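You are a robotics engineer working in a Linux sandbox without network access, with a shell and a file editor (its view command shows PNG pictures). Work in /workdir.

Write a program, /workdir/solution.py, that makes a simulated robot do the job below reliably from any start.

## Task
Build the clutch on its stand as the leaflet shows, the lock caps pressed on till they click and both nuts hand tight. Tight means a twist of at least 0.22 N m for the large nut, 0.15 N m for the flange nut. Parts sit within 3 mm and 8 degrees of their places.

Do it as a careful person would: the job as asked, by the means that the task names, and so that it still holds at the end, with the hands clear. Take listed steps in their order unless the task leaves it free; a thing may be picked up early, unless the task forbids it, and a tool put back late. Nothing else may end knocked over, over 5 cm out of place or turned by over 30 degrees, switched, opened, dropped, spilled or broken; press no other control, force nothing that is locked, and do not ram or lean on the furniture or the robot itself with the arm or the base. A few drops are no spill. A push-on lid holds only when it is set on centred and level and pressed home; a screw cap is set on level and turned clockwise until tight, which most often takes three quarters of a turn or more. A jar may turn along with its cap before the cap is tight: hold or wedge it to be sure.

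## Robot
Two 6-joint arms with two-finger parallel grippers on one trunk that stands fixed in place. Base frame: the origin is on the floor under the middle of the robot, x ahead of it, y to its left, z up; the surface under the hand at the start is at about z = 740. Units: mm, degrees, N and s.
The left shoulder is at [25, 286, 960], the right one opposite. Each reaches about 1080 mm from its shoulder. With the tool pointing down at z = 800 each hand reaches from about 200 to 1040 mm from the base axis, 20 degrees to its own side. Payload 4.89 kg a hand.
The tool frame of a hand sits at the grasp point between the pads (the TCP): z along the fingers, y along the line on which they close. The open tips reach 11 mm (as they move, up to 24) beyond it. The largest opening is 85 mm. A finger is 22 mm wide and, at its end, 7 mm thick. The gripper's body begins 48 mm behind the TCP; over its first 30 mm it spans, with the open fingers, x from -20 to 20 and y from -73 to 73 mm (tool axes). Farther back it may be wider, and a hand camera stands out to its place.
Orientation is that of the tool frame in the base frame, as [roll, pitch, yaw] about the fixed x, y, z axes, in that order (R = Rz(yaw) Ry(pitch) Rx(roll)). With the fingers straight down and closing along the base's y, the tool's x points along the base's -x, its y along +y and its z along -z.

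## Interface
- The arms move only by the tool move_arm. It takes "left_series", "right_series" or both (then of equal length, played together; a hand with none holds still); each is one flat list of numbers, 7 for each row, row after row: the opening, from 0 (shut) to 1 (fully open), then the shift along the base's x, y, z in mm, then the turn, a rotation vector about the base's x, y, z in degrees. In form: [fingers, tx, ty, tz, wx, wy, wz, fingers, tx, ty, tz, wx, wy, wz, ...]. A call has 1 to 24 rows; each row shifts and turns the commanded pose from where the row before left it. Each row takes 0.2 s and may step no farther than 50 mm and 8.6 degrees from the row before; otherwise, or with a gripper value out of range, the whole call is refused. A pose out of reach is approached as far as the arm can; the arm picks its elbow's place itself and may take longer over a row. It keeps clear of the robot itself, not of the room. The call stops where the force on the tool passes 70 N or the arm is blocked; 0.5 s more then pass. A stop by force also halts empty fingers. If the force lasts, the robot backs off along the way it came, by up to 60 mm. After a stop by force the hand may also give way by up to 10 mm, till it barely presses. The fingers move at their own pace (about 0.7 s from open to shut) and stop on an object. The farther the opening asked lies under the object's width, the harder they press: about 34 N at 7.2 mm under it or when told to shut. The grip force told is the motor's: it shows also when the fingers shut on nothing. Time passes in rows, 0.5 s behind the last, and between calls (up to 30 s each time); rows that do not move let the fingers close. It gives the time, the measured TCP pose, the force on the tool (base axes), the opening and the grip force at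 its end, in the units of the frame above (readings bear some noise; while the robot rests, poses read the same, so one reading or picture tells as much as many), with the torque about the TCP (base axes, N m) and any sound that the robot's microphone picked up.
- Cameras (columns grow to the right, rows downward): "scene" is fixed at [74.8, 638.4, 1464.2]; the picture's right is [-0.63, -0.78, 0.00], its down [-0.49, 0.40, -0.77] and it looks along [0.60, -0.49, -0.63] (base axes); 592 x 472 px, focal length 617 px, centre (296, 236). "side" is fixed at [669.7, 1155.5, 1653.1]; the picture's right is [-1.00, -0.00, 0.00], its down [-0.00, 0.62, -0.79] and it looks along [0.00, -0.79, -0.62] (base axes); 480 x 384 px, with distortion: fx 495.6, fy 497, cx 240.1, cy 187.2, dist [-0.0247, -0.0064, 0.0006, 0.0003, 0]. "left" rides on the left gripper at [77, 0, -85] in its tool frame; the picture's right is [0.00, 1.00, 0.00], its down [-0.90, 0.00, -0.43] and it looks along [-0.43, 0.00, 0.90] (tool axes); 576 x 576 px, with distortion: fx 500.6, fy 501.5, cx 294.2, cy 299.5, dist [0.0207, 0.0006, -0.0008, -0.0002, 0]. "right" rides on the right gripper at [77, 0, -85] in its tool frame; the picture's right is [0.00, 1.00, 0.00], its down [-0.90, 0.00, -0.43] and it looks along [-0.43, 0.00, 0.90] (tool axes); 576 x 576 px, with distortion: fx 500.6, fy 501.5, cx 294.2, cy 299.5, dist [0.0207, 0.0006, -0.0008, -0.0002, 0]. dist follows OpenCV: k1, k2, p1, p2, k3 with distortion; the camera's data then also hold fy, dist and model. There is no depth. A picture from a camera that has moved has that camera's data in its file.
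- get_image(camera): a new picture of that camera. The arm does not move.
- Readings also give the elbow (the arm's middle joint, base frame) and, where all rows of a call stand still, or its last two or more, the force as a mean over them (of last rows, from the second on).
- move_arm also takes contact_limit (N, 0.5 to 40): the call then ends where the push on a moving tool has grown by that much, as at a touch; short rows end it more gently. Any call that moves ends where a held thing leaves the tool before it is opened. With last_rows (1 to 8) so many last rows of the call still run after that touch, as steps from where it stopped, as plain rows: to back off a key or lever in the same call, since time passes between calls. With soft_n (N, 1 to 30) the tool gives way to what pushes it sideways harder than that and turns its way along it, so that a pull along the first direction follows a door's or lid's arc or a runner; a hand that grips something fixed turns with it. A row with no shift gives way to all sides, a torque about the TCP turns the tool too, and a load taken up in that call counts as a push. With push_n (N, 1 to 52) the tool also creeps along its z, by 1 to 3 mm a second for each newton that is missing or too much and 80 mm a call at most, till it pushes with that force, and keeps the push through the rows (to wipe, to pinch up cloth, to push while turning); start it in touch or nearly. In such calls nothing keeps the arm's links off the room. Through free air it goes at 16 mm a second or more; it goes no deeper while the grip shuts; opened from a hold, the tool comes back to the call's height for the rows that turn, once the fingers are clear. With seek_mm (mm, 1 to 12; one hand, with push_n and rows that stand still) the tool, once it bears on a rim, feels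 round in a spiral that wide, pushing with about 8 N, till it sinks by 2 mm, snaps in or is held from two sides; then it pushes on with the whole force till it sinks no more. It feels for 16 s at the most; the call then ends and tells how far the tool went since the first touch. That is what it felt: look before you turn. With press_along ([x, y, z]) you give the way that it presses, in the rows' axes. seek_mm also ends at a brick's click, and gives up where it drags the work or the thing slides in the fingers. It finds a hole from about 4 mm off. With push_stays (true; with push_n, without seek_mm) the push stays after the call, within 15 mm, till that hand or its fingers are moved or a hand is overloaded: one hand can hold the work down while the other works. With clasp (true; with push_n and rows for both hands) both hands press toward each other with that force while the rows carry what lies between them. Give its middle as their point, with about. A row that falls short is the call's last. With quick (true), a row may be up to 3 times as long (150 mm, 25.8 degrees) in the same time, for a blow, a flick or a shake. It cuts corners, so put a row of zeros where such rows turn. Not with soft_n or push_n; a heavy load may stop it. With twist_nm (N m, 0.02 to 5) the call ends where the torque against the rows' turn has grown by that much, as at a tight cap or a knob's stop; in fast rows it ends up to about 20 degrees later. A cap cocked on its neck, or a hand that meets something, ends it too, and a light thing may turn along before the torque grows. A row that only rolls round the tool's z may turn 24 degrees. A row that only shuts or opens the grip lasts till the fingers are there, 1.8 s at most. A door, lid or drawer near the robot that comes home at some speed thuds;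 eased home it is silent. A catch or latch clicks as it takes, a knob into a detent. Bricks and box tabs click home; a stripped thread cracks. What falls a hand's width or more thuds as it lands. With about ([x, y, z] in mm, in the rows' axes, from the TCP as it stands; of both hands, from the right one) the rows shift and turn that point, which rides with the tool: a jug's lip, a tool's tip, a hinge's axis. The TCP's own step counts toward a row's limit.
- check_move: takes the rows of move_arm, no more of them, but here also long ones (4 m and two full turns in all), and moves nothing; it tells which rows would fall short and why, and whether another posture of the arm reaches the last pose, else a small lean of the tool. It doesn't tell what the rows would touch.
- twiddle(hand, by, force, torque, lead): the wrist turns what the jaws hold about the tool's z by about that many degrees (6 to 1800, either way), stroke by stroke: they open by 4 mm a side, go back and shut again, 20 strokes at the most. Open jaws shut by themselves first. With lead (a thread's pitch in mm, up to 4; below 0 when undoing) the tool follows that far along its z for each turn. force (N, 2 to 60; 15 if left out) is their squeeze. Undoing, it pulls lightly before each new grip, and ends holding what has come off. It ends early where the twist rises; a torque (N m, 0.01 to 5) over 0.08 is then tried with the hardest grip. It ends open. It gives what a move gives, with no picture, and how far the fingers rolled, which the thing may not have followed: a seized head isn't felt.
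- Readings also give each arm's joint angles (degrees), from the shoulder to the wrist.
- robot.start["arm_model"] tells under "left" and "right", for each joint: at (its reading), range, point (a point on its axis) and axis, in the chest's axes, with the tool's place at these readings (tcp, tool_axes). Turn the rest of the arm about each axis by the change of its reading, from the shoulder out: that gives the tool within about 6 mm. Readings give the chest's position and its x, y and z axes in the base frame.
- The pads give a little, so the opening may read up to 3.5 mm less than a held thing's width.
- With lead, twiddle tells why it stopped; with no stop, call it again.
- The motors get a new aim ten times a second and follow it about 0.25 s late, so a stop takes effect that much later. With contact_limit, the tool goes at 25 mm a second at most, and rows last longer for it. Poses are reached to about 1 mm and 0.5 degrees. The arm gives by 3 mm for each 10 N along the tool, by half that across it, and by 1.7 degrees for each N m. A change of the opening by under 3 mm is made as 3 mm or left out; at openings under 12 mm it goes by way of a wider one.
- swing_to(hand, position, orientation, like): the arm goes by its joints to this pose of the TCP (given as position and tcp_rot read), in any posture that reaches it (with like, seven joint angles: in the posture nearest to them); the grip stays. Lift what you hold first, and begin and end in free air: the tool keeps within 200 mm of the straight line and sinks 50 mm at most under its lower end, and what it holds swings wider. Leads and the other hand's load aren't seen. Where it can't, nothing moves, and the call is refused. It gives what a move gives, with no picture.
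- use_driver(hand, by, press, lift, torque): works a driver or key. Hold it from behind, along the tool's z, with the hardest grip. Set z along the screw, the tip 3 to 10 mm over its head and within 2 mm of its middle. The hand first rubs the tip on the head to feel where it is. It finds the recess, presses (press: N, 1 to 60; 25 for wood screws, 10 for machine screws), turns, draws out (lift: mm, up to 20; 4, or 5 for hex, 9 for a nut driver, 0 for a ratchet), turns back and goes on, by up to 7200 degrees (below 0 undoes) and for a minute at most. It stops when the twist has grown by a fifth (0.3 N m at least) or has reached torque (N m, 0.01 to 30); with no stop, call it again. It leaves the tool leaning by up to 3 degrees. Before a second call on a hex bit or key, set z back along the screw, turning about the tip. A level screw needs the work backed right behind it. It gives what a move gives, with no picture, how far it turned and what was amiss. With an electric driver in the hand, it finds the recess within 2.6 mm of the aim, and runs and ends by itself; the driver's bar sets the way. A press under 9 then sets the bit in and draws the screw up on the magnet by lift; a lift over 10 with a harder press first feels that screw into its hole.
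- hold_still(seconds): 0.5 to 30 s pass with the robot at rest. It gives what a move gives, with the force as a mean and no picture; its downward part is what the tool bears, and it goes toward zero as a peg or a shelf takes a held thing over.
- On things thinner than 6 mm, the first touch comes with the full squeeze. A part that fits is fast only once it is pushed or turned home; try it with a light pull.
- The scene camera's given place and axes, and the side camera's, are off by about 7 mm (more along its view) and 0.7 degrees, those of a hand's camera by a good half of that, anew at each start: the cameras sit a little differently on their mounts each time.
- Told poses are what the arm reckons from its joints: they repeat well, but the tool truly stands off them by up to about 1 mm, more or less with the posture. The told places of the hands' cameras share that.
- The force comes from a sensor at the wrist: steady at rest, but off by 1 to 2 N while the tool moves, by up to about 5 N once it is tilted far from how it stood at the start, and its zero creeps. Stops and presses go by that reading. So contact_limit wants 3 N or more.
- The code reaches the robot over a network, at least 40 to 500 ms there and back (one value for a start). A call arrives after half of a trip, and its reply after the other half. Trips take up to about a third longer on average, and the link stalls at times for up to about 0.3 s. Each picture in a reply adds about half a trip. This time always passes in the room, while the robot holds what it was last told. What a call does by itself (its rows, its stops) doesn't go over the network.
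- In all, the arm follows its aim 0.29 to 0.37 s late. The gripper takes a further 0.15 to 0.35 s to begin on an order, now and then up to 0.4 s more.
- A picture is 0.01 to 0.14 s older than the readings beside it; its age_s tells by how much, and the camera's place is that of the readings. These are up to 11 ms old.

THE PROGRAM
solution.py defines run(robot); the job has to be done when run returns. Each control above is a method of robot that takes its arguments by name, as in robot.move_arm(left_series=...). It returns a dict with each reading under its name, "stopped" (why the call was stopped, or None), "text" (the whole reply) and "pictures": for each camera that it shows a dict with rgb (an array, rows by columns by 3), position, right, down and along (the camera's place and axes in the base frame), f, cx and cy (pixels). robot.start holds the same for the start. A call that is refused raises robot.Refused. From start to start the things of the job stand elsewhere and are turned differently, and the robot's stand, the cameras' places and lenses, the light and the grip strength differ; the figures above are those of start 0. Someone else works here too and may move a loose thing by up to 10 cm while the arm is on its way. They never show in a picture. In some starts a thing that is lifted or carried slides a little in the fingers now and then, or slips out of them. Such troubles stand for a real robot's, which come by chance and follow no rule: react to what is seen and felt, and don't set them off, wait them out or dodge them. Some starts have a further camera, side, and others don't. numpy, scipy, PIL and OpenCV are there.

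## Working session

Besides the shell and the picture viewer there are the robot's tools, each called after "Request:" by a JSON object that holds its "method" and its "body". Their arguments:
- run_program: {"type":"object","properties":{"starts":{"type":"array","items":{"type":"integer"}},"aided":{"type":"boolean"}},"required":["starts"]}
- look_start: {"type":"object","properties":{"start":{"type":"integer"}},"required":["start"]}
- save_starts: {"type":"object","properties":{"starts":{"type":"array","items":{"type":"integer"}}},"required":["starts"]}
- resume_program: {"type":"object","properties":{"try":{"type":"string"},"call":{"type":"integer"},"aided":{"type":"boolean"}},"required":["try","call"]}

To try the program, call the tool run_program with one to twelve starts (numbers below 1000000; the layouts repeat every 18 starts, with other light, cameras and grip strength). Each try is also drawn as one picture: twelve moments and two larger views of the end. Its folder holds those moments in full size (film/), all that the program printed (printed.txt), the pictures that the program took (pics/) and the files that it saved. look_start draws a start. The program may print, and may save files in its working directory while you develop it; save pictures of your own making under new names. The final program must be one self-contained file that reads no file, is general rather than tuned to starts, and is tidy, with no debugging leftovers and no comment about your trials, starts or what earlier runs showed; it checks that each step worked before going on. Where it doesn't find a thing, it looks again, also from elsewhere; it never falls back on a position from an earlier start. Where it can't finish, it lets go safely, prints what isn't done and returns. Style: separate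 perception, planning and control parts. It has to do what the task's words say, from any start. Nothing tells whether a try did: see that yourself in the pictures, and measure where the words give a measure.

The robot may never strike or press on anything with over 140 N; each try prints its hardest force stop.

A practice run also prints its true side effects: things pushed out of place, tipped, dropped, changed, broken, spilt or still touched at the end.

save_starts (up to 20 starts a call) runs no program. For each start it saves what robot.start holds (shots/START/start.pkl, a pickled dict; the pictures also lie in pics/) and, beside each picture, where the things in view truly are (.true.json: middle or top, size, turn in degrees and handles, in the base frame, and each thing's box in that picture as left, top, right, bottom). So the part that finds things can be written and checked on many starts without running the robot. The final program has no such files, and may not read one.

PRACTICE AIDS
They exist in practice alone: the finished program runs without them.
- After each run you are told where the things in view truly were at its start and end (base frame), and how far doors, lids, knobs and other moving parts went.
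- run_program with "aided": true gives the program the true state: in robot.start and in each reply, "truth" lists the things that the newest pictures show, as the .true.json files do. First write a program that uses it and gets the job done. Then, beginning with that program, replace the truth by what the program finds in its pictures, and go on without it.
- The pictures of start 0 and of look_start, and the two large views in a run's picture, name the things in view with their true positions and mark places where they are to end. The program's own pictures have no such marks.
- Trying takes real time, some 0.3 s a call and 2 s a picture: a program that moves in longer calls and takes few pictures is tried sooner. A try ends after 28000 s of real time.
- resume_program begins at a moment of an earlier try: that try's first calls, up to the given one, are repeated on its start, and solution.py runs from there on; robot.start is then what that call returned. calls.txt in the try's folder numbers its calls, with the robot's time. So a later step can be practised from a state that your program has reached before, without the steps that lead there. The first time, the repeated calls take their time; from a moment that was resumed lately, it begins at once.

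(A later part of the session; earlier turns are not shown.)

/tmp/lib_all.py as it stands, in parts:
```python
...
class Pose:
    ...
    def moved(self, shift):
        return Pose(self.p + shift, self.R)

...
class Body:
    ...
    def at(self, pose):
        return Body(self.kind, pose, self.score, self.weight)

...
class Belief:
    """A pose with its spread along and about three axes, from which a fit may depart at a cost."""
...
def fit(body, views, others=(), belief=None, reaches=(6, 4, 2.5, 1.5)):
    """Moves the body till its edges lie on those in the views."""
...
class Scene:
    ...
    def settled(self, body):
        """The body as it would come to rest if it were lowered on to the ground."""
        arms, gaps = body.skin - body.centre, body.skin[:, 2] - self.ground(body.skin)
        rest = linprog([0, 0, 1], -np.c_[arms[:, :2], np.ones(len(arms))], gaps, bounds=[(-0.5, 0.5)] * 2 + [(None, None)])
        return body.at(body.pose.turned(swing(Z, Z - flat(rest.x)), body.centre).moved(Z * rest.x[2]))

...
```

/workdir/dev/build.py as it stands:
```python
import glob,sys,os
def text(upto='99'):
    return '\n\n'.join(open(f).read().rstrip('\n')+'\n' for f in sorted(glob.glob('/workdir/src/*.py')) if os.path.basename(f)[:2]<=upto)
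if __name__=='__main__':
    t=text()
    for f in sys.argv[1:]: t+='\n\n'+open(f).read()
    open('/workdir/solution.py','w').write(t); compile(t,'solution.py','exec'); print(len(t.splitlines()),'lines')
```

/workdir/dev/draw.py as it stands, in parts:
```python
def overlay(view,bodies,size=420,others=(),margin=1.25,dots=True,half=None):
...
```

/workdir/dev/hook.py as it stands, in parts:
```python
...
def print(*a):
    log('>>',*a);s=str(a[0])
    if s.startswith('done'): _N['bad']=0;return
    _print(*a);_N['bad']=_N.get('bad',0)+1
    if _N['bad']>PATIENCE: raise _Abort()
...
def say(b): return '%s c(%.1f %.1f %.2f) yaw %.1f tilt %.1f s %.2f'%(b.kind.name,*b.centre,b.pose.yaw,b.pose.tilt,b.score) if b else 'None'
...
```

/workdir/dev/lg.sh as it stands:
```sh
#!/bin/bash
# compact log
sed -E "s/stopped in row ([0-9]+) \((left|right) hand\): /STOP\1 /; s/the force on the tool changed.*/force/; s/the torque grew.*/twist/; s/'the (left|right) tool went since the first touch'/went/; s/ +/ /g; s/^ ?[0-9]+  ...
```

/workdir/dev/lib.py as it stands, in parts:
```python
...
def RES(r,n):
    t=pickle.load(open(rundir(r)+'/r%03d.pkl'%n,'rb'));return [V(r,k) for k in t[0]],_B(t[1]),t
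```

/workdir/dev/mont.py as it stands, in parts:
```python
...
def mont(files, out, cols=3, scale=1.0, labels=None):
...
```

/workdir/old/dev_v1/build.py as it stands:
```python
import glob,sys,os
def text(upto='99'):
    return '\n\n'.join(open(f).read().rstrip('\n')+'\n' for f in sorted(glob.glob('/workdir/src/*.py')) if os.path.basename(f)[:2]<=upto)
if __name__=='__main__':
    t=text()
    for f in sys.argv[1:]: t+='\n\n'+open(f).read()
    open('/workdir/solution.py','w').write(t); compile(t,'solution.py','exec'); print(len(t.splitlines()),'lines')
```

Request:
{"method": "run_program", "body": {"starts": [56,51,52,40,36,41]}}

```text
start 56: the program ran to its end; ended at 1408 s after 655 calls; force stops 0; side effects: none; picture: runs/028_start56/film.png
truly, at the start (base frame, mm): clutch stand middle [549.0, -54.0, 787.0], turned -73.0 degrees; drive plate middle [632.0, 198.0, 777.0], turned -90.0 degrees; clutch drum middle [662.0, 361.0, 771.0], turned -114.0 degrees; retaining ring middle [480.0, 377.0, 754.0], turned 57.0 degrees; brass spacer middle [619.0, 68.0, 747.0], turned 68.0 degrees; thick washer middle [450.0, 230.0, 761.0], turned -90.0 degrees; clutch shoe middle [636.0, -238.0, 762.0], turned -90.0 degrees; rubber damper middle [690.0, -181.0, 746.0], turned -67.0 degrees; clutch spring middle [494.0, -469.0, 753.0], turned 33.0 degrees; clutch shoe middle [670.0, -296.0, 762.0], turned 83.0 degrees; rubber damper middle [538.0, -269.0, 755.0], turned -124.0 degrees; clutch spring middle [572.0, -338.0, 753.0], turned -107.0 degrees; clutch shoe middle [625.0, -507.0, 753.0], turned -104.0 degrees; rubber damper middle [616.0, -428.0, 755.0], turned -25.0 degrees; clutch spring middle [421.0, -193.0, 753.0], turned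 -142.0 degrees; large nut middle [532.0, 193.0, 754.0], turned -35.0 degrees
truly, at the end (base frame, mm): clutch stand middle [549.0, -54.0, 787.0], turned -73.0 degrees; drive plate middle [548.0, -54.0, 788.0], turned -65.0 degrees; clutch drum middle [549.0, -54.0, 798.0], turned 173.0 degrees; retaining ring middle [549.0, -54.0, 799.0], turned -65.0 degrees; brass spacer middle [548.0, -54.0, 795.0], turned 26.0 degrees; thick washer middle [548.0, -54.0, 822.0], turned -122.0 degrees; clutch shoe middle [537.0, -21.0, 790.0], turned 108.0 degrees; rubber damper middle [545.0, -97.0, 783.0], turned -68.0 degrees; clutch spring middle [555.0, -79.0, 799.0], turned -163.0 degrees; clutch shoe middle [525.0, -81.0, 790.0], turned -133.0 degrees; rubber damper middle [513.0, -30.0, 783.0], turned -122.0 degrees; clutch spring middle [523.0, -48.0, 799.0], turned -102.0 degrees; clutch shoe middle [583.0, -61.0, 790.0], turned -12.0 degrees; rubber damper middle [587.0, -36.0, 783.0], turned 17.0 degrees; clutch spring middle [565.0, -35.0, 799.0], turned -42.0 degrees; large nut middle [549.0, -54.0, 782.0], turned 153.0 degrees
  tight at 0.34 N m
  the fingers did not close on the spring
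  the fingers did not close on the spring
  the spring is not where it was
  tight at 0.26 N m
the clutch is built

start 51: the program ran to its end; ended at 1593 s after 708 calls; force stops 0; side effects: none; picture: runs/028_start51/film.png
truly, at the start (base frame, mm): clutch stand middle [580.0, 8.0, 787.0], turned -21.0 degrees; drive plate middle [711.0, 198.0, 777.0], turned -88.0 degrees; clutch drum middle [705.0, 342.0, 771.0], turned -88.0 degrees; retaining ring middle [576.0, 403.0, 754.0], turned 1.0 degrees; brass spacer middle [620.0, 138.0, 756.0], turned 58.0 degrees; thick washer middle [528.0, 223.0, 761.0], turned -88.0 degrees; clutch shoe middle [668.0, -194.0, 762.0], turned -7.0 degrees; clutch spring middle [570.0, -196.0, 753.0], turned 139.0 degrees; clutch shoe middle [569.0, -330.0, 762.0], turned 22.0 degrees; rubber damper middle [709.0, -267.0, 755.0], turned 50.0 degrees; clutch spring middle [769.0, -287.0, 747.0], turned 169.0 degrees; clutch shoe middle [727.0, -404.0, 762.0], turned -136.0 degrees; rubber damper middle [603.0, -441.0, 755.0], turned 129.0 degrees; clutch spring middle [436.0, -371.0, 744.0], turned 106.0 degrees; large nut middle [587.0, 257.0, 754.0], turned 18.0 degrees; flange nut middle [509.0, 166.0, 755.0], turned 45.0 degrees
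truly, at the end (base frame, mm): clutch stand middle [580.0, 8.0, 787.0], turned -21.0 degrees; drive plate middle [581.0, 9.0, 788.0], turned -122.0 degrees; clutch drum middle [581.0, 8.0, 798.0], turned -121.0 degrees; retaining ring middle [581.0, 8.0, 799.0], turned -121.0 degrees; brass spacer middle [580.0, 8.0, 795.0], turned 35.0 degrees; thick washer middle [580.0, 8.0, 822.0], turned -115.0 degrees; clutch shoe middle [545.0, 13.0, 790.0], turned 170.0 degrees; clutch spring middle [606.0, 5.0, 799.0], turned 82.0 degrees; clutch shoe middle [594.0, -25.0, 790.0], turned -69.0 degrees; rubber damper middle [617.0, -14.0, 783.0], turned 58.0 degrees; clutch spring middle [564.0, -12.0, 799.0], turned -39.0 degrees; clutch shoe middle [602.0, 37.0, 790.0], turned 51.0 degrees; clutch spring middle [571.0, 32.0, 799.0], turned -159.0 degrees; large nut middle [580.0, 8.0, 782.0], turned -147.0 degrees; flange nut middle [580.0, 8.0, 830.0], turned -142.0 degrees; lock cap middle [567.0, -33.0, 801.0], turned 106.0 degrees
  tight at 0.34 N m
  laying the spring down anew
  the fingers did not close on the spring
  laying the spring down anew
  the spring has slipped from the fingers
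  laying the spring down anew
  the lock cap has slipped from the fingers
  tight at 0.25 N m
the clutch is built

start 52: the program ran to its end; ended at 1284 s after 625 calls; force stops 0; side effects: none; picture: runs/028_start52/film.png
truly, at the start (base frame, mm): clutch stand middle [477.0, -26.0, 787.0], turned 17.0 degrees; drive plate middle [595.0, 254.0, 777.0], turned -97.0 degrees; clutch drum middle [641.0, 402.0, 771.0], turned -162.0 degrees; retaining ring middle [439.0, 448.0, 754.0], turned -84.0 degrees; brass spacer middle [552.0, 105.0, 747.0], turned 7.0 degrees; thick washer middle [418.0, 307.0, 761.0], turned -97.0 degrees; clutch shoe middle [531.0, -181.0, 762.0], turned -108.0 degrees; rubber damper middle [354.0, -133.0, 746.0], turned -116.0 degrees; clutch spring middle [626.0, -153.0, 753.0], turned -128.0 degrees; clutch shoe middle [352.0, -232.0, 762.0], turned 143.0 degrees; rubber damper middle [661.0, -278.0, 746.0], turned -144.0 degrees; clutch spring middle [588.0, -307.0, 753.0], turned 174.0 degrees; clutch shoe middle [587.0, -389.0, 762.0], turned -157.0 degrees; rubber damper middle [522.0, -410.0, 755.0], turned -115.0 degrees; clutch spring middle [362.0, -364.0, 753.0], turned 115.0 degrees; large nut middle [455.0, 342.0, 754.0], turned 49.0 degrees
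truly, at the end (base frame, mm): clutch stand middle [477.0, -26.0, 787.0], turned 17.0 degrees; drive plate middle [477.0, -26.0, 788.0], turned -107.0 degrees; clutch drum middle [477.0, -26.0, 798.0], turned 136.0 degrees; retaining ring middle [477.0, -27.0, 799.0], turned -106.0 degrees; brass spacer middle [477.0, -26.0, 795.0], turned -1.0 degrees; thick washer middle [477.0, -26.0, 822.0], turned -129.0 degrees; clutch shoe middle [499.0, -54.0, 790.0], turned -54.0 degrees; clutch spring middle [467.0, -50.0, 799.0], turned 156.0 degrees; clutch shoe middle [491.0, 6.0, 790.0], turned 67.0 degrees; rubber damper middle [518.0, -39.0, 783.0], turned -112.0 degrees; clutch spring middle [462.0, -6.0, 799.0], turned 36.0 degrees; clutch shoe middle [442.0, -31.0, 790.0], turned -174.0 degrees; rubber damper middle [467.0, 15.0, 783.0], turned -37.0 degrees; clutch spring middle [503.0, -23.0, 799.0], turned 97.0 degrees; large nut middle [477.0, -26.0, 782.0], turned 137.0 degrees; flange nut middle [477.0, -26.0, 830.0], turned -140.0 degrees
  tight at 0.41 N m
  laying the lock cap down anew
  tight at 0.28 N m
the clutch is built

start 40: the program ran to its end; ended at 1443 s after 658 calls; force stops 0; side effects: none; picture: runs/028_start40/film.png
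truly, at the start (base frame, mm): clutch stand middle [623.0, 21.0, 787.0], turned -6.0 degrees; drive plate middle [648.0, 246.0, 777.0], turned -91.0 degrees; clutch drum middle [652.0, 390.0, 771.0], turned -91.0 degrees; retaining ring middle [523.0, 478.0, 752.0], turned 88.0 degrees; brass spacer middle [520.0, 146.0, 747.0], turned -16.0 degrees; thick washer middle [467.0, 282.0, 761.0], turned -91.0 degrees; clutch shoe middle [623.0, -340.0, 762.0], turned 131.0 degrees; clutch spring middle [403.0, -364.0, 753.0], turned 111.0 degrees; clutch shoe middle [531.0, -280.0, 762.0], turned -174.0 degrees; rubber damper middle [714.0, -248.0, 746.0], turned 125.0 degrees; clutch spring middle [441.0, -312.0, 753.0], turned 178.0 degrees; clutch shoe middle [576.0, -455.0, 758.0], turned 173.0 degrees; rubber damper middle [677.0, -467.0, 746.0], turned -8.0 degrees; clutch spring middle [413.0, -154.0, 753.0], turned -13.0 degrees; large nut middle [541.0, 245.0, 754.0], turned 175.0 degrees; flange nut middle [431.0, 221.0, 755.0], turned 78.0 degrees
truly, at the end (base frame, mm): clutch stand middle [623.0, 21.0, 787.0], turned -6.0 degrees; drive plate middle [623.0, 21.0, 788.0], turned -129.0 degrees; clutch drum middle [623.0, 21.0, 798.0], turned -127.0 degrees; retaining ring middle [623.0, 21.0, 799.0], turned -8.0 degrees; brass spacer middle [623.0, 21.0, 795.0], turned -34.0 degrees; thick washer middle [623.0, 21.0, 822.0], turned -134.0 degrees; clutch shoe middle [633.0, -13.0, 790.0], turned -76.0 degrees; clutch spring middle [605.0, 4.0, 799.0], turned 134.0 degrees; clutch shoe middle [588.0, 30.0, 790.0], turned 164.0 degrees; clutch spring middle [647.0, 13.0, 799.0], turned -105.0 degrees; clutch shoe middle [648.0, 47.0, 790.0], turned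 44.0 degrees; clutch spring middle [617.0, 46.0, 799.0], turned 14.0 degrees; large nut middle [623.0, 21.0, 782.0], turned -147.0 degrees; flange nut middle [623.0, 21.0, 830.0], turned -76.0 degrees; lock cap middle [604.0, -18.0, 801.0], turned 20.0 degrees; lock cap middle [598.0, 57.0, 801.0], turned -60.0 degrees
  tight at 0.35 N m
  the shoe is not where it was
  the fingers did not close on the spring
  the fingers did not close on the lock cap
  tight at 0.27 N m
the clutch is built

start 36: the program ran to its end; ended at 1403 s after 632 calls; force stops 0; side effects: none; picture: runs/028_start36/film.png
truly, at the start (base frame, mm): clutch stand middle [687.0, -1.0, 787.0], turned -152.0 degrees; drive plate middle [782.0, 248.0, 777.0], turned -90.0 degrees; clutch drum middle [807.0, 406.0, 771.0], turned -166.0 degrees; retaining ring middle [641.0, 469.0, 753.0], turned 105.0 degrees; brass spacer middle [653.0, 130.0, 747.0], turned 169.0 degrees; thick washer middle [600.0, 280.0, 761.0], turned -90.0 degrees; clutch shoe middle [865.0, -162.0, 760.0], turned 56.0 degrees; rubber damper middle [581.0, -130.0, 746.0], turned 93.0 degrees; clutch spring middle [580.0, -351.0, 753.0], turned 173.0 degrees; clutch shoe middle [610.0, -263.0, 762.0], turned -126.0 degrees; rubber damper middle [717.0, -233.0, 755.0], turned -18.0 degrees; clutch spring middle [869.0, -277.0, 747.0], turned 29.0 degrees; clutch shoe middle [801.0, -409.0, 762.0], turned 53.0 degrees; rubber damper middle [711.0, -435.0, 746.0], turned 107.0 degrees; clutch spring middle [655.0, -131.0, 744.0], turned -164.0 degrees; large nut middle [686.0, 354.0, 754.0], turned -57.0 degrees
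truly, at the end (base frame, mm): clutch stand middle [687.0, -1.0, 787.0], turned -152.0 degrees; drive plate middle [687.0, -2.0, 788.0], turned -164.0 degrees; clutch drum middle [687.0, -1.0, 798.0], turned 137.0 degrees; retaining ring middle [687.0, -2.0, 799.0], turned 76.0 degrees; brass spacer middle [688.0, -1.0, 795.0], turned 148.0 degrees; thick washer middle [687.0, -1.0, 822.0], turned -126.0 degrees; clutch shoe middle [722.0, 5.0, 790.0], turned 8.0 degrees; clutch spring middle [697.0, 23.0, 799.0], turned -22.0 degrees; clutch shoe middle [675.0, -35.0, 790.0], turned -111.0 degrees; clutch spring middle [662.0, -5.0, 799.0], turned 98.0 degrees; clutch shoe middle [664.0, 26.0, 790.0], turned 128.0 degrees; clutch spring middle [703.0, -21.0, 799.0], turned 38.0 degrees; large nut middle [687.0, -1.0, 782.0], turned 32.0 degrees; flange nut middle [687.0, -1.0, 830.0], turned -140.0 degrees; lock cap middle [649.0, -23.0, 801.0], turned -56.0 degrees; drum parts board middle [700.0, 320.0, 754.0], turned -90.0 degrees
  tight at 0.39 N m
  laying the spring down anew
  tight at 0.26 N m
the clutch is built

start 41: the program ran to its end; ended at 1958 s after 802 calls; force stops 0; side effects: none; picture: runs/028_start41/film.png
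truly, at the start (base frame, mm): clutch stand middle [603.0, -29.0, 787.0], turned 90.0 degrees; drive plate middle [740.0, 197.0, 777.0], turned -92.0 degrees; clutch drum middle [745.0, 341.0, 771.0], turned -92.0 degrees; retaining ring middle [597.0, 427.0, 752.0], turned 119.0 degrees; brass spacer middle [629.0, 78.0, 747.0], turned -62.0 degrees; thick washer middle [559.0, 234.0, 761.0], turned -92.0 degrees; clutch shoe middle [781.0, -242.0, 762.0], turned 170.0 degrees; rubber damper middle [640.0, -436.0, 755.0], turned -96.0 degrees; clutch spring middle [628.0, -202.0, 753.0], turned 145.0 degrees; clutch shoe middle [693.0, -275.0, 762.0], turned -122.0 degrees; rubber damper middle [578.0, -247.0, 755.0], turned 84.0 degrees; clutch spring middle [553.0, -339.0, 753.0], turned 31.0 degrees; clutch shoe middle [723.0, -437.0, 762.0], turned -45.0 degrees; rubber damper middle [645.0, -410.0, 755.0], turned -90.0 degrees; clutch spring middle [482.0, -348.0, 747.0], turned 129.0 degrees; large nut middle [584.0, 280.0, 754.0], turned 134.0 degrees
truly, at the end (base frame, mm): clutch stand middle [603.0, -29.0, 787.0], turned 90.0 degrees; drive plate middle [603.0, -29.0, 788.0], turned -98.0 degrees; clutch drum middle [603.0, -29.0, 798.0], turned -98.0 degrees; retaining ring middle [603.0, -30.0, 799.0], turned 21.0 degrees; brass spacer middle [603.0, -29.0, 795.0], turned -70.0 degrees; thick washer middle [603.0, -29.0, 822.0], turned -128.0 degrees; clutch shoe middle [612.0, 5.0, 790.0], turned 74.0 degrees; clutch spring middle [586.0, -12.0, 799.0], turned 45.0 degrees; clutch shoe middle [629.0, -54.0, 790.0], turned -46.0 degrees; clutch spring middle [628.0, -23.0, 799.0], turned 105.0 degrees; clutch shoe middle [569.0, -40.0, 790.0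], turned -167.0 degrees; clutch spring middle [597.0, -54.0, 799.0], turned -15.0 degrees; large nut middle [603.0, -29.0, 782.0], turned -147.0 degrees; flange nut middle [603.0, -29.0, 830.0], turned -148.0 degrees; lock cap middle [606.0, -73.0, 801.0], turned -137.0 degrees; shoe parts board middle [650.0, -330.0, 751.0], turned -90.0 degrees
  tight at 0.37 N m
  the shoe is not where it was
  the fingers did not close on the spring
  the retaining ring does not sit right
  laying the retaining ring down anew
  the lock cap has slipped from the fingers
  laying the lock cap down anew
  laying the lock cap down anew
  the lock cap has slipped from the fingers
  laying the lock cap down anew
  the arm did not get where it was sent
  laying the lock cap down anew
  the fingers did not close on the lock cap
  tight at 0.29 N m
the clutch is built
```

```bash
cd /workdir; for s in 56 51 40 41; do echo == $s; W=118 dev/lg.sh 028_start$s | grep -v track | grep -B4 -A2 "did not close on the spring" | grep -v ">>" ; done; echo; echo all spring takes; for r in 024_start{3,7,14} 027_start{37,44,48} 028_start{56,51,52,40,36,41}; do W=118 dev/lg.sh $r | grep -A1 "take spring" | grep -v "^--" | paste - - | sed -E 's/^[0-9]+ c[0-9]+ take spring //; s/ yaw [-0-9]+//; s/\t[0-9]+ c[0-9]+ / /; s/ \[[0-9]{3}.*//' ; done | sort | awk '$2>20' 
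```

```text
== 56
716 c332 rec [330, 332] spring c(421.0 -192.8 753.96) yaw 39.6 tilt 2.3 s 0.64 d [0.94 0.55 -1.15] gap 1.0
716 c332 take spring w 46 gap 10 cost 0.6 spare 1.5 lean 2 yaw -50 held [-0. 0. 18.34]
733 c338 grip 41.0 -> 41.3 [420.96 -191.17 772.18] [-0.2 0.4 1. ]
735 c339 grip 56.0 -> 56.3 [420.96 -191.17 772.18] [-0.2 0.4 0.9]
745 c344 rec [342, 344] spring c(560.9 -37.4 797.46) yaw -53.9 tilt 90.0 s 0.19 d [-4.15 -2.3 -0.66] gap 15.1
755 c348 rec [346, 348] spring c(420.3 -193.4 754.05) yaw 38.4 tilt 2.9 s 0.65 d [-0.7 -0.63 0.09] gap 1.0
755 c348 take spring w 46 gap 10 cost 0.7 spare 1.5 lean 6 yaw -52 held [0. -0. 18.33]
766 c353 grip 41.0 -> 41.3 [421.66 -193.87 772.78] [0.2 0.2 1. ]
768 c354 grip 56.0 -> 56.3 [421.66 -193.87 772.78] [0.3 0.4 1.1]
778 c359 rec [357, 359] spring c(559.6 -40.1 792.77) yaw 147.9 tilt 90.0 s 0.16 d [-5.54 -5.28 -5.35] gap 1.9
788 c363 rec [361, 363] spring c(417.3 -196.5 754.89) yaw 35.6 tilt 0.0 s 0.56 d [-2.97 -3.06 0.85] gap 2.4
== 51
682 c308 take spring w 45 gap 4 cost 8.4 spare 1.5 lean 0 yaw 0 held [-3. 0. 18.56]
696 c313 grip 39.5 -> 39.1 [432.53 -370.37 762.97] [-0.3 -1.4 1. ]
698 c314 grip 48.5 -> 48.4 [432.53 -370.37 762.97] [-0.1 -1.6 0. ]
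709 c319 rec [317, 319] spring c(599.7 8.6 794.30) yaw 61.4 tilt 90.0 s 0.10 d [-5.94 3.22 -4.86] gap 2.6
722 c323 rec [321, 323] spring c(423.6 -372.3 745.33) yaw 138.9 tilt 58.4 s 0.75 d [-11.96 -2.27 0.66] gap 0.4
== 40
754 c339 take spring w 46 gap 10 cost 0.4 spare 1.5 lean 0 yaw 76 held [-0. 0. 18.34]
768 c345 send {} p [413.29 -153.72 773.76] roll 56.7 F [-0.2 -0.1 2. ] T [-0.03 0. -0.01] w 38.0 STOP2 the held thing 
768 c345 grip 41.0 -> 38.0 [413.29 -153.72 773.76] [-0.2 -0.1 2. ]
770 c346 grip 56.0 -> 56.0 [413.29 -153.72 773.76] [0.7 0. -0.3]
780 c351 rec [349, 351] spring c(616.9 45.4 799.61) yaw -166.8 tilt 0.0 s 0.25 d [-0.53 -0.76 1.29] gap 18.6
790 c355 rec [353, 355] spring c(415.6 -154.6 753.49) yaw 168.1 tilt 0.0 s 0.67 d [1.84 -1.01 -0.08] gap 0.8
== 41
793 c326 rec [324, 326] spring c(553.2 -338.3 754.84) yaw 31.1 tilt 0.0 s 0.65 d [-0.27 0.59 1.19] gap 1.6
793 c326 take spring w 46 gap 10 cost 0.4 spare 1.5 lean 0 yaw -59 held [0. 0. 18.34]
806 c331 grip 41.0 -> 41.0 [552.73 -336.68 773.83] [-0.1 0.2 1.4]
807 c332 grip 56.0 -> 56.2 [552.73 -336.68 773.83] [0.1 0.3 1.1]
819 c337 rec [335, 337] spring c(635.3 -22.2 795.85) yaw 79.3 tilt 0.0 s 0.19 d [7.64 0.45 -3.01] gap 14.2
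830 c341 rec [339, 341] spring c(550.9 -341.1 754.23) yaw 28.4 tilt 0.0 s 0.63 d [-2.24 -2.78 -0.61] gap 1.0

all spring takes
w 43 gap 6 cost 5.9 spare 1.0 lean 5 held [1.5 0. 19.32] grip 37.7 -> 38.0
w 45 gap 10 cost 2.6 spare 1.5 lean 0 held [3. -0. 18.46] grip 40.2 -> 45.4
w 45 gap 10 cost 2.7 spare 1.5 lean 0 held [-3. 0. 18.56] grip 39.5 -> 44.3
w 45 gap 4 cost 8.4 spare 1.5 lean 0 held [-3. 0. 18.56] grip 39.5 -> 39.1
w 45 gap 4 cost 8.6 spare 1.5 lean 0 held [-4.5 0. 18.46] grip 40.2 -> 45.2
w 46 gap 10 cost 0.1 spare 1.5 lean 0 held [-0. 0. 18.34] hold 340 s 0.60 moved [0.61 0.21 0. ] [0. -0. -0.6] w 46.4
w 46 gap 10 cost 0.1 spare 1.5 lean 0 held [0. -0. 18.34] hold 344 s 0.56 moved [0.02 0.09 0. ] [-0. -0. 0.86] w 45.9
w 46 gap 10 cost 0.1 spare 1.5 lean 0 held [0. 0. 18.34] grip 41.0 -> 46.1
w 46 gap 10 cost 0.1 spare 1.5 lean 0 held [0. 0. 18.34] grip 41.0 -> 46.1
w 46 gap 10 cost 0.2 spare 1.5 lean 0 held [-0. 0. 18.34] grip 41.0 -> 46.4
w 46 gap 10 cost 0.2 spare 1.5 lean 0 held [0. 0. 18.34] grip 41.0 -> 46.1
w 46 gap 10 cost 0.3 spare 1.5 lean 0 held [-0. 0. 18.34] grip 41.0 -> 46.0
w 46 gap 10 cost 0.3 spare 1.5 lean 0 held [0. -0. 18.34] grip 41.0 -> 46.1
w 46 gap 10 cost 0.3 spare 1.5 lean 0 held [0. 0. 18.34] grip 41.0 -> 46.1
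w 46 gap 10 cost 0.3 spare 1.5 lean 0 held [0. 0. 18.34] grip 41.0 -> 46.4
w 46 gap 10 cost 0.3 spare 1.5 lean 0 held [0. 0. 18.34] hold 290 s 0.53 moved [-0.17 0.09 0. ] [-0. 0. -0.02] w 46.4
w 46 gap 10 cost 0.4 spare 1.5 lean 0 held [-0. 0. 18.34] send {} p
w 46 gap 10 cost 0.4 spare 1.5 lean 0 held [0. -0. 18.34] grip 41.0 -> 46.1
w 46 gap 10 cost 0.4 spare 1.5 lean 0 held [0. 0. 18.34] grip 41.0 -> 41.0
w 46 gap 10 cost 0.4 spare 1.5 lean 0 held [0. 0. 18.34] grip 41.0 -> 46.0
w 46 gap 10 cost 0.4 spare 1.5 lean 0 held [0. 0. 18.34] grip 41.0 -> 46.1
w 46 gap 10 cost 0.4 spare 1.5 lean 0 held [0. 0. 18.34] grip 41.0 -> 46.1
w 46 gap 10 cost 0.5 spare 1.5 lean 0 held [-0. -0. 18.34] >> the spring is not where it was
w 46 gap 10 cost 0.5 spare 1.5 lean 0 held [0. -0. 18.34] grip 41.0 -> 46.0
w 46 gap 10 cost 0.5 spare 1.5 lean 0 held [0. -0. 18.34] grip 41.0 -> 46.0
w 46 gap 10 cost 0.5 spare 1.5 lean 0 held [0. 0. 18.34] hold 334 s 0.61 moved [-0.25 -0.07 0. ] [0. -0. -1.05] w 46.1
w 46 gap 10 cost 0.6 spare 1.5 lean 0 held [-0. 0. 18.34] grip 41.0 -> 46.4
w 46 gap 10 cost 0.6 spare 1.5 lean 0 held [0. 0. 18.34] grip 41.0 -> 46.0
w 46 gap 10 cost 0.6 spare 1.5 lean 0 held [0. 0. 18.34] grip 41.0 -> 46.1
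w 46 gap 10 cost 0.6 spare 1.5 lean 0 held [0. 0. 18.34] grip 41.0 -> 46.4
w 46 gap 10 cost 0.6 spare 1.5 lean 0 held [0. 0. 18.34] hold 302 s 0.61 moved [0.01 -0.09 0. ] [0. -0. -0.14] w 46.1
w 46 gap 10 cost 0.6 spare 1.5 lean 2 held [-0. 0. 18.34] grip 41.0 -> 41.3
w 46 gap 10 cost 0.7 spare 1.5 lean 1 held [-0. 0. 18.34] hold 312 s 0.48 moved [0.4 -0.01 0. ] [-0. -0. 0.34] w 46.1
w 46 gap 10 cost 0.7 spare 1.5 lean 6 held [0. -0. 18.33] grip 41.0 -> 41.3
w 46 gap 10 cost 1.7 spare 1.5 lean 0 held [4.5 0. 18.35] >> the fingers did not close on the spring
w 46 gap 10 cost 1.8 spare 0.8 lean 5 held [0. 0. 19.04] hold 300 s 0.60 moved [-0.18 0.13 -0. ] [0. -0. 0.06] w 45.9
w 46 gap 10 cost 1.9 spare 1.5 lean 0 held [3. 0. 18.39] grip 40.6 -> 45.6
w 46 gap 10 cost 2.3 spare 1.5 lean 5 held [7.5 -0. 18.33] hold 322 s 0.68 moved [0.09 0.06 0. ] [-0. -0. -0.04] w 45.9
w 46 gap 10 cost 2.6 spare 1.5 lean 1 held [-9. 0. 18.34] grip 41.0 -> 46.0
w 46 gap 10 cost 2.7 spare 1.5 lean 1 held [-9. 0. 18.36] grip 41.0 -> 46.1
w 46 gap 10 cost 3.4 spare 0.5 lean 10 held [-6. 0. 19.36] grip 40.6 -> 40.3
```

```bash
cd /workdir; for r in 027_start{37,44,48} 028_start{56,51,52,40,36,41}; do echo -n "$r: "; W=150 dev/lg.sh $r | grep -v ">>" | grep -B1 " take " | grep " rec " | sed -E 's/.*\] ([a-z]{2})[a-z ]* c\(.*tilt ([0-9]+).*gap /\1\2:/' | tr '\n' ' '; echo; done; cat > /tmp/a.py <<'E'
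from lib import *
ims=[]
for R,n in (((28,41),324),((28,56),330),((28,40),337)):
    vs,b,t=RES(R,n);sc=vs[0].scene
    g=sc.settled(b)
    print(say(b),'settled',g.centre-b.centre,[v.pose.axis for v in vs])
    for dz in (-3,-2,-1,0,1):
        c=b.at(b.pose.moved(Z*dz));f=fit(c,vs,(),Belief(c.pose,(3,3,.01),(3,3,5)),(6,4,2.5,1.5));print('  ',dz,say(f))
        if dz==-2: low=f
    for v in vs: ims+= [overlay(v,[b],size=320,margin=1.1),overlay(v,[low],size=320,margin=1.1)]
mont(ims,'/workdir/view/a.png',4)
E
dev/py /tmp/a.py
```

```text
027_start37: dr0:-3.4 la0:0.2 da0:0.3 da0:-0.7 da0:0.1 sh0:1.2 sh0:1.2 sh0:1.3 sp27:-0.1 sp0:-0.0 sp0:0.3 sp9:0.9 re7:-8.5 lo0:-0.3 lo0:-0.1 lo0:-0.2 sp0:-0.1 dr8:-0.5 wa0:-2.5 fl0:0.2 
027_start44: dr0:-3.6 la18:-0.4 la0:-0.1 da0:-0.7 da0:-1.0 da0:0.3 sh0:0.5 sh0:0.6 sh0:0.9 sh0:1.0 sp0:-0.8 sp0:-0.2 sp0:0.7 sp0:0.1 re0:0.2 lo0:-0.4 lo0:0.1 lo90:-1.0 lo180:0.6 lo90:0.1 lo0:-0.2 sp0:-0.6 dr0:-0.1 wa0:-2.9 fl0:-0.2 
027_start48: dr0:-3.6 la0:-4.0 da0:0.5 da0:0.6 da0:0.4 sh0:1.6 sh0:1.4 sh8:1.0 sp0:0.5 sp58:0.2 sp61:0.4 sp0:0.8 sp0:0.8 sp27:-0.1 re0:0.0 lo0:0.5 lo0:0.7 lo0:0.5 lo0:0.5 sp0:0.2 dr8:-9.1 wa0:-3.1 fl0:-0.0 
028_start56: dr0:-3.8 la0:0.1 da0:0.1 da0:0.1 da0:-0.8 sh0:0.9 sh0:1.2 sh0:0.3 sp0:-0.3 sp0:0.4 sp2:1.0 sp2:1.0 sp0:2.4 sp0:0.7 re0:-0.2 lo0:0.2 lo0:-0.6 lo0:-0.1 sp0:-0.7 dr0:-0.1 wa0:-2.9 fl0:-0.1 
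028_start51: dr0:-3.2 la0:0.1 da0:0.6 da0:-0.0 da0:0.5 sh0:1.3 sh0:1.2 sh0:0.9 sp11:0.4 sp59:-0.3 sp58:0.4 sp0:0.3 sp0:0.1 sp62:0.1 sp0:0.5 re0:0.4 lo0:-0.2 lo0:-0.3 lo0:0.2 lo15:0.1 sp0:0.5 dr0:-0.1 wa0:-3.1 fl0:0.2 
028_start52: dr0:-3.1 la0:0.4 da0:0.7 da0:0.6 da0:0.5 sh0:1.6 sh0:1.5 sh0:1.4 sp0:1.1 sp0:1.0 sp0:0.7 re1:-2.3 lo0:0.7 lo0:0.5 lo90:-1.4 lo0:0.6 sp0:0.0 dr0:0.4 wa0:-2.1 fl0:0.5 
028_start40: dr0:-3.9 la0:0.1 da0:-0.1 da0:-0.4 da0:-0.4 sh6:0.8 sh0:1.3 sh0:1.5 sh0:1.2 sp0:1.0 sp0:1.3 sp0:0.9 sp0:0.8 re7:-0.2 lo0:0.3 lo0:0.7 lo0:0.0 lo0:0.4 sp0:-0.5 dr0:0.1 wa0:-3.0 fl0:-0.1 
028_start36: dr0:-3.4 la0:-0.0 da0:0.5 da0:-0.4 da0:0.1 sh0:1.2 sh0:1.0 sh12:0.7 sp10:0.2 sp58:0.4 sp0:0.4 sp0:1.1 re8:-0.0 lo0:-0.2 lo0:-0.6 lo0:0.3 sp0:-0.5 dr0:-0.2 wa0:-3.2 fl0:-0.0 
028_start41: dr0:-3.7 la0:0.2 da0:0.5 da0:-2.9 da0:0.7 sh0:0.9 sh0:1.1 sh0:1.1 sh0:1.2 sp12:-0.1 sp0:1.6 sp0:1.0 sp0:1.2 re8:-0.0 re0:-31.6 re0:-0.1 lo0:0.6 lo180:0.7 lo90:-1.6 lo180:0.3 lo90:0.1 lo0:0.4 lo0:0.9 lo0:0.5 lo0:-0.4 sp0:-0.4 dr0:-0.2 wa0:-2.5 fl0:-0.3 
spring c(553.17 -338.33 754.84) yaw 31.1 tilt 0.0 s 0.65 settled [ 0.    0.   -1.58] [array([ 0.42, -0.05, -0.9 ]), array([-0.11, -0.42, -0.9 ])]
   -3 spring c(554.16 -338.82 751.84) yaw 29.9 tilt 1.8 s 0.50
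   -2 spring c(553.71 -338.83 752.84) yaw 29.7 tilt 2.6 s 0.54
   -1 spring c(553.30 -338.59 753.84) yaw 31.0 tilt 0.3 s 0.60
   0 spring c(553.18 -338.33 754.84) yaw 31.1 tilt 0.5 s 0.65
   1 spring c(553.10 -338.07 755.84) yaw 31.2 tilt 1.2 s 0.59
spring c(420.96 -192.81 753.96) yaw 39.6 tilt 2.3 s 0.64 settled [ 0.    0.   -1.45] [array([ 0.42,  0.1 , -0.9 ]), array([-0.17,  0.4 , -0.9 ])]
   -3 spring c(421.64 -192.25 750.96) yaw 38.4 tilt 2.1 s 0.53
   -2 spring c(420.92 -192.32 751.96) yaw 38.6 tilt 2.3 s 0.64
   -1 spring c(420.71 -192.52 752.96) yaw 38.4 tilt 1.0 s 0.68
   0 spring c(420.95 -192.73 753.96) yaw 39.5 tilt 2.7 s 0.64
   1 spring c(420.90 -192.93 754.96) yaw 39.3 tilt 3.6 s 0.60
spring c(413.72 -153.58 753.57) yaw 166.2 tilt 0.0 s 0.70 settled [ 0.    0.   -0.85] [array([ 0.4 ,  0.14, -0.9 ]), array([ 0.07, -0.43, -0.9 ])]
   -3 spring c(414.31 -154.12 750.57) yaw 167.0 tilt 1.1 s 0.48
   -2 spring c(414.01 -153.78 751.57) yaw 168.6 tilt 1.0 s 0.55
   -1 spring c(413.74 -153.98 752.57) yaw 167.5 tilt 2.8 s 0.61
   0 spring c(413.73 -153.59 753.57) yaw 166.2 tilt 0.6 s 0.71
   1 spring c(413.53 -153.48 754.57) yaw 166.3 tilt 0.5 s 0.60
```

View /workdir/view/a.png

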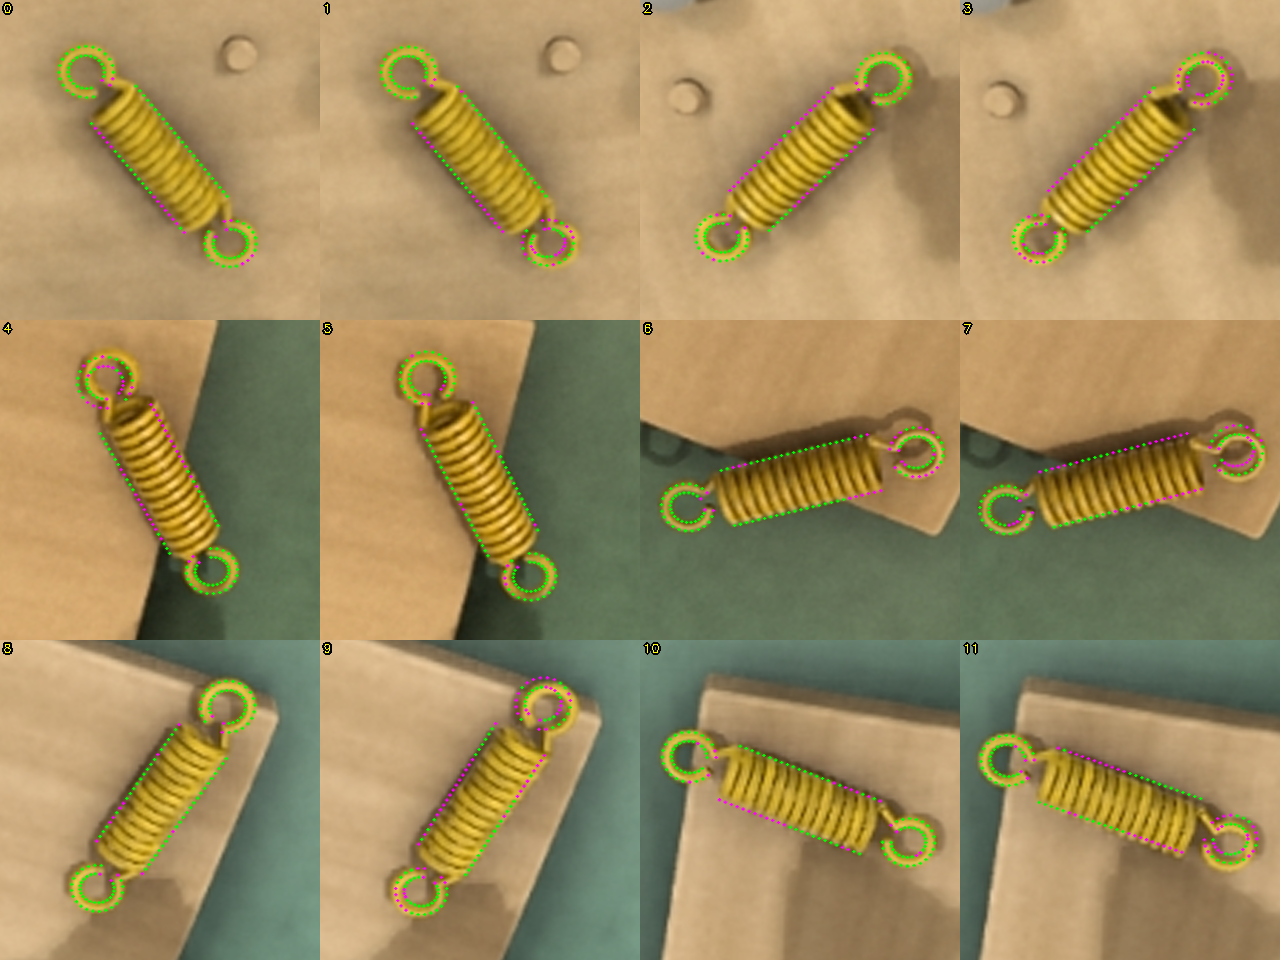

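```bash
cd /workdir; grep -n "def at" -A3 src/20_shapes.py; W=130 dev/lg.sh 028_start41 | grep -v track | awk '/STEP 11/,/STEP 15/' | cut -d' ' -f2-
```

```text
274:    def at(self, pose):
275-        return Body(self.kind, pose, self.score, self.weight)
276-
277-    def tidied(self):
c385 STEP 11 retaining ring
c390 rec [388, 390] retaining ring c(597.9 426.9 752.36) yaw 11.8 tilt 8.0 s 0.72 d [0.4 -0.1 0.39] gap -0.0
c390 take retaining ring w 2 gap 10 cost 0.7 spare 2.1 lean 6 yaw 42 held [-0. 51. 23.19]
c395 grip -7.5 -> 2.3 [631.23 391.4 780.95] [0.9 0. 0.8]
c396 hold 396 s 0.69 moved [-1.87 0.07 0.05] [0.18 -0.12 1.58] w 2.3
c400 hold 400 s 0.48 moved [1.78 0.04 9.36] [4.14 -0.49 -3.59] w 2.0
c402 inserted [-0.52 -0.27 -0.04] F [-0.4 -2.5 3.3]
c408 rec [406, 408] retaining ring c(599.1 -27.6 806.81) yaw 39.4 tilt 0.0 s 0.72 d [-3.93 1.47 7.45] gap -31.8
c408 >> the retaining ring does not sit right
c412 rec [410, 412] retaining ring c(599.1 -27.6 807.08) yaw 39.4 tilt 0.0 s 0.68 d [-0.05 -0. 0.27] gap -31.6
c412 >> laying the retaining ring down anew
c412 take retaining ring w 2 gap 10 cost 0.1 spare 2.5 lean 0 yaw -51 held [-0. 51. 22.83]
c417 grip -7.5 -> 2.3 [559.23 -59.7 829.75] [0.7 -0.6 0.8]
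c418 hold 418 s 0.69 moved [-1.15 0.11 -0.23] [-0.22 -0.22 1.25] w 2.3
c428 rec [426, 428] retaining ring c(732.0 -111.1 745.01) yaw -1.2 tilt 0.0 s 0.63 d [-0.47 0.04 0.03] gap -0.1
c428 take retaining ring w 2 gap 10 cost 0.1 spare 2.5 lean 0 yaw 29 held [-0. 51. 22.83]
c433 grip -7.5 -> 2.3 [756.83 -156.08 768.33] [-0.1 -0.5 0.9]
c434 hold 434 s 0.64 moved [-1.52 -0.04 0.5 ] [0.96 0.34 1.82] w 2.3
c438 hold 438 s 0.76 moved [0.08 0.03 1.55] [1.2 -0.29 -0.29] w 2.3
c440 inserted [-0.03 -0.14 -1.09] F [0.4 0.4 1.1]
c446 rec [444, 446] retaining ring c(602.7 -29.1 798.71) yaw 154.6 tilt 0.0 s 0.71 d [-0.43 -0.12 -0.65] gap -40.0
c446 STEP 12 lock cap
c450 rec [448, 450] lock cap c(542.3 -302.7 753.33) yaw 102.9 tilt 0.0 s 0.75 d [0.25 -0.6 -0.25] gap 0.6
c450 take lock cap w 12 gap 10 cost 0.0 spare 0.8 lean 0 yaw -2 held [0. 0.01 24.2 ]
c455 grip 2.0 -> 11.7 [542.43 -301.98 777.73] [0.1 0.4 2.2]
c456 hold 456 s 0.63 moved [-0.01 -0.04 0. ] [0. -0. 0.] w 11.7
c457 send {cl: 16} p [542.53 -302.08 781.63] roll -0.8 F [0.4 0. 4.5] T [0.02 0.01 -0.01] w 0.0 STOP2 force
c457 >> the lock cap has slipped from the fingers
c463 rec [461, 463] lock cap c(561.4 -10.9 804.96) yaw 153.5 tilt 110.9 s 0.34 d [-2.3 -0.22 4.31] gap -3.6
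c471 rec [469, 471] lock cap c(569.6 -174.4 744.86) yaw -60.6 tilt 180.0 s 0.69 d [-0.05 0.11 -0.17] gap 0.7
c471 >> laying the lock cap down anew
c471 take lock cap w 12 gap 10 cost 2.0 spare 0.9 lean 10 yaw -76 held [-4.49 -0. 24.07]
c476 grip 2.0 -> 11.7 [568.03 -167.28 767.33] [-0.4 -0.2 0.6]
c477 hold 477 s 0.62 moved [-0.32 0.01 0. ] [0. 0. -0.04] w 11.7
c488 rec [486, 488] lock cap c(541.2 -148.5 744.57) yaw 132.7 tilt 90.0 s 0.57 d [-0.64 2.29 -1.94] gap -1.6
c488 >> laying the lock cap down anew
c488 take lock cap w 12 gap 10 cost 1.9 spare 2.5 lean 0 yaw -47 held [-7.5 0. 20.01]
c493 grip 2.0 -> 11.7 [537.33 -142.88 764.63] [-0.4 0.5 1.3]
c494 hold 494 s 0.61 moved [-0.35 -0.04 -0. ] [-0. 0. 0.17] w 11.7
c496 send {} p [526.63 -140.58 905.13] roll 46.0 F [1.1 -0.3 -3.2] T [-0.22 -0.14 -0.14] w 2.0 STOP24 the held thing left the
c496 >> the lock cap has slipped from the fingers
c502 rec [500, 502] lock cap c(565.6 -14.9 800.90) yaw 158.0 tilt 76.0 s 0.31 d [2.07 -4.34 0.24] gap -1.6
c510 rec [508, 510] lock cap c(619.4 -176.7 744.47) yaw -139.2 tilt 180.0 s 0.69 d [-0.07 0.5 0.14] gap 0.3
c510 >> laying the lock cap down anew
c510 take lock cap w 12 gap 10 cost 2.0 spare 0.9 lean 10 yaw -79 held [-4.5 0.01 24.07]
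c515 grip 2.0 -> 12.1 [617.63 -167.98 767.33] [0.4 -0.4 0.2]
c516 hold 516 s 0.66 moved [-0.21 -0.04 -0. ] [0. 0. -0.03] w 12.1
c522 send {} p [680.83 -274.68 785.03] roll -47.9 F [0.3 2.6 3.5] T [-0.58 0. 0.11] w 59.7 STOP2 the arm was blocked (forearm
c522 >> the arm did not get where it was sent
c523 send {} p [675.13 -261.88 783.73] roll -48.5 F [0.4 3. 4.4] T [-0.74 -0.04 0.12] w 85.0 STOP4 the arm was blocked (forea
c528 rec [526, 528] lock cap c(560.8 -8.9 798.55) yaw 90.9 tilt 0.0 s 0.25 d [-2.76 1.67 -2.11] gap 1.7
c532 rec [530, 532] lock cap c(681.8 -232.7 754.89) yaw 91.7 tilt 90.0 s 0.62 d [-0.92 -1.32 0.27] gap 0.1
c532 >> laying the lock cap down anew
c532 take lock cap w 12 gap 10 cost 2.1 spare 2.5 lean 0 yaw -88 held [-7.5 0. 20.01]
c537 grip 2.0 -> 11.7 [681.73 -225.38 774.73] [-0.1 -0.1 0.9]
c538 hold 538 s 0.74 moved [-0.98 -0.06 -0. ] [-0. 0. 0.13] w 11.7
c548 rec [546, 548] lock cap c(683.0 -234.0 753.10) yaw 80.2 tilt 0.0 s 0.77 d [0.22 -2.76 -1.31] gap 0.4
c548 take lock cap w 12 gap 10 cost 0.0 spare 0.8 lean 0 yaw 5 held [-0. 0.01 24.2 ]
c553 grip 2.0 -> 11.7 [681.83 -234.08 778.33] [-0.3 0.1 3.4]
c554 hold 554 s 0.63 moved [-0.76 0. 0. ] [-0. -0. -0.] w 11.7
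c558 hold 558 s 0.57 moved [-0.03 0.01 0. ] [-0. -0. 0.] w 11.7
c561 inserted [0.5 0.18 2.24] F [-1. 0.5 1.7]
c567 rec [565, 567] lock cap c(563.7 -10.2 801.93) yaw -132.5 tilt 0.0 s 0.79 d [0.14 0.23 1.27] gap -4.4
c570 send {'push_n': 16} p [564.93 -11.28 828.63] roll 37.8 F [-3.5 -2.7 17. ] T [0. 0.08 -0.03] w 0.0 {'heard': 'snap', 'har
c575 rec [573, 575] lock cap c(563.7 -10.4 800.62) yaw -112.5 tilt 0.0 s 0.79 d [0.17 0.11 -0.03] gap -5.7
c575 STEP 13 lock cap
c579 rec [577, 579] lock cap c(542.2 -302.2 753.64) yaw 146.1 tilt 0.0 s 0.75 d [0.1 -0.59 0.49] gap 0.9
c579 take lock cap w 12 gap 10 cost 0.0 spare 0.8 lean 0 yaw -4 held [0.01 0. 24.2 ]
c584 send {} p [542.13 -303.08 781.53] roll -1.6 F [-0.3 -0.3 1.4] T [0.03 -0.07 -0.04] w 0.0 STOP2 the held thing left the t
c584 grip 2.0 -> 0.0 [542.13 -303.08 781.53] [-0.3 -0.3 1.4]
c585 grip 22.0 -> 21.8 [542.13 -303.08 781.53] [-0.9 -0.5 0.7]
c585 >> the fingers did not close on the lock cap
c590 rec [588, 590] lock cap c(605.4 -73.6 806.71) yaw -92.2 tilt 62.7 s 0.33 d [-1.55 -1.49 6.05] gap -2.5
c594 rec [592, 594] lock cap c(542.2 -303.4 753.24) yaw 123.6 tilt 0.0 s 0.74 d [0. -1.17 -0.4 ] gap 0.5
c594 take lock cap w 12 gap 10 cost 0.0 spare 0.8 lean 0 yaw 4 held [0. 0.01 24.2 ]
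c599 grip 2.0 -> 12.1 [541.23 -303.08 777.33] [-0.3 -0.5 1.7]
c600 hold 600 s 0.66 moved [-0.17 0.01 0. ] [-0. -0. -0.] w 12.1
c604 hold 604 s 0.66 moved [-0.04 0. 0. ] [-0. 0. 0.] w 12.1
c607 inserted [-0.15 -0.01 3.38] F [0. 0.1 1.5]
c613 rec [611, 613] lock cap c(606.9 -72.1 802.10) yaw -140.3 tilt 1.8 s 0.79 d [-0.18 0.06 1.44] gap -4.4
c616 send {'push_n': 16} p [606.93 -71.08 828.33] roll -16.4 F [-3.4 -1.8 14.9] T [-0.12 0.13 -0.01] w 0.0 {'heard': 'snap', 
c621 rec [619, 621] lock cap c(606.9 -72.3 800.41) yaw -167.9 tilt 0.0 s 0.77 d [-0.23 -0.07 -0.24] gap -5.9
c621 STEP 14 lock cap
c625 rec [623, 625] lock cap c(515.5 -435.9 752.35) yaw 20.6 tilt 0.0 s 0.71 d [0.44 -0.38 -0.77] gap -0.4
c625 take lock cap w 12 gap 10 cost 0.0 spare 0.8 lean 0 yaw -24 held [-0.01 0.01 24.2 ]
c630 grip 2.0 -> 12.1 [515.43 -435.88 776.93] [-0.2 0. 1.6]
c631 hold 631 s 0.62 moved [-0.34 -0.04 -0. ] [0. -0. -0.] w 12.1
c635 hold 635 s 0.61 moved [-0.02 -0.01 0. ] [0. -0. -0.] w 12.1
c638 inserted [0.34 -0.15 2.66] F [-0.1 0.5 3.8]
c644 rec [642, 644] lock cap c(638.9 -4.0 801.91) yaw -105.8 tilt 0.0 s 0.78 d [0.01 -0.08 1.25] gap -4.4
c648 send {'push_n': 16} p [638.43 -4.68 828.43] roll -80.4 F [-5.1 -2.2 16. ] T [-0.13 -0.05 0. ] w 0.0 {'heard': 'snap', 'h
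c653 rec [651, 653] lock cap c(639.0 -4.0 800.19) yaw -108.5 tilt 0.0 s 0.79 d [0.25 -0.14 -0.47] gap -6.1
c653 STEP 15 spacer
```

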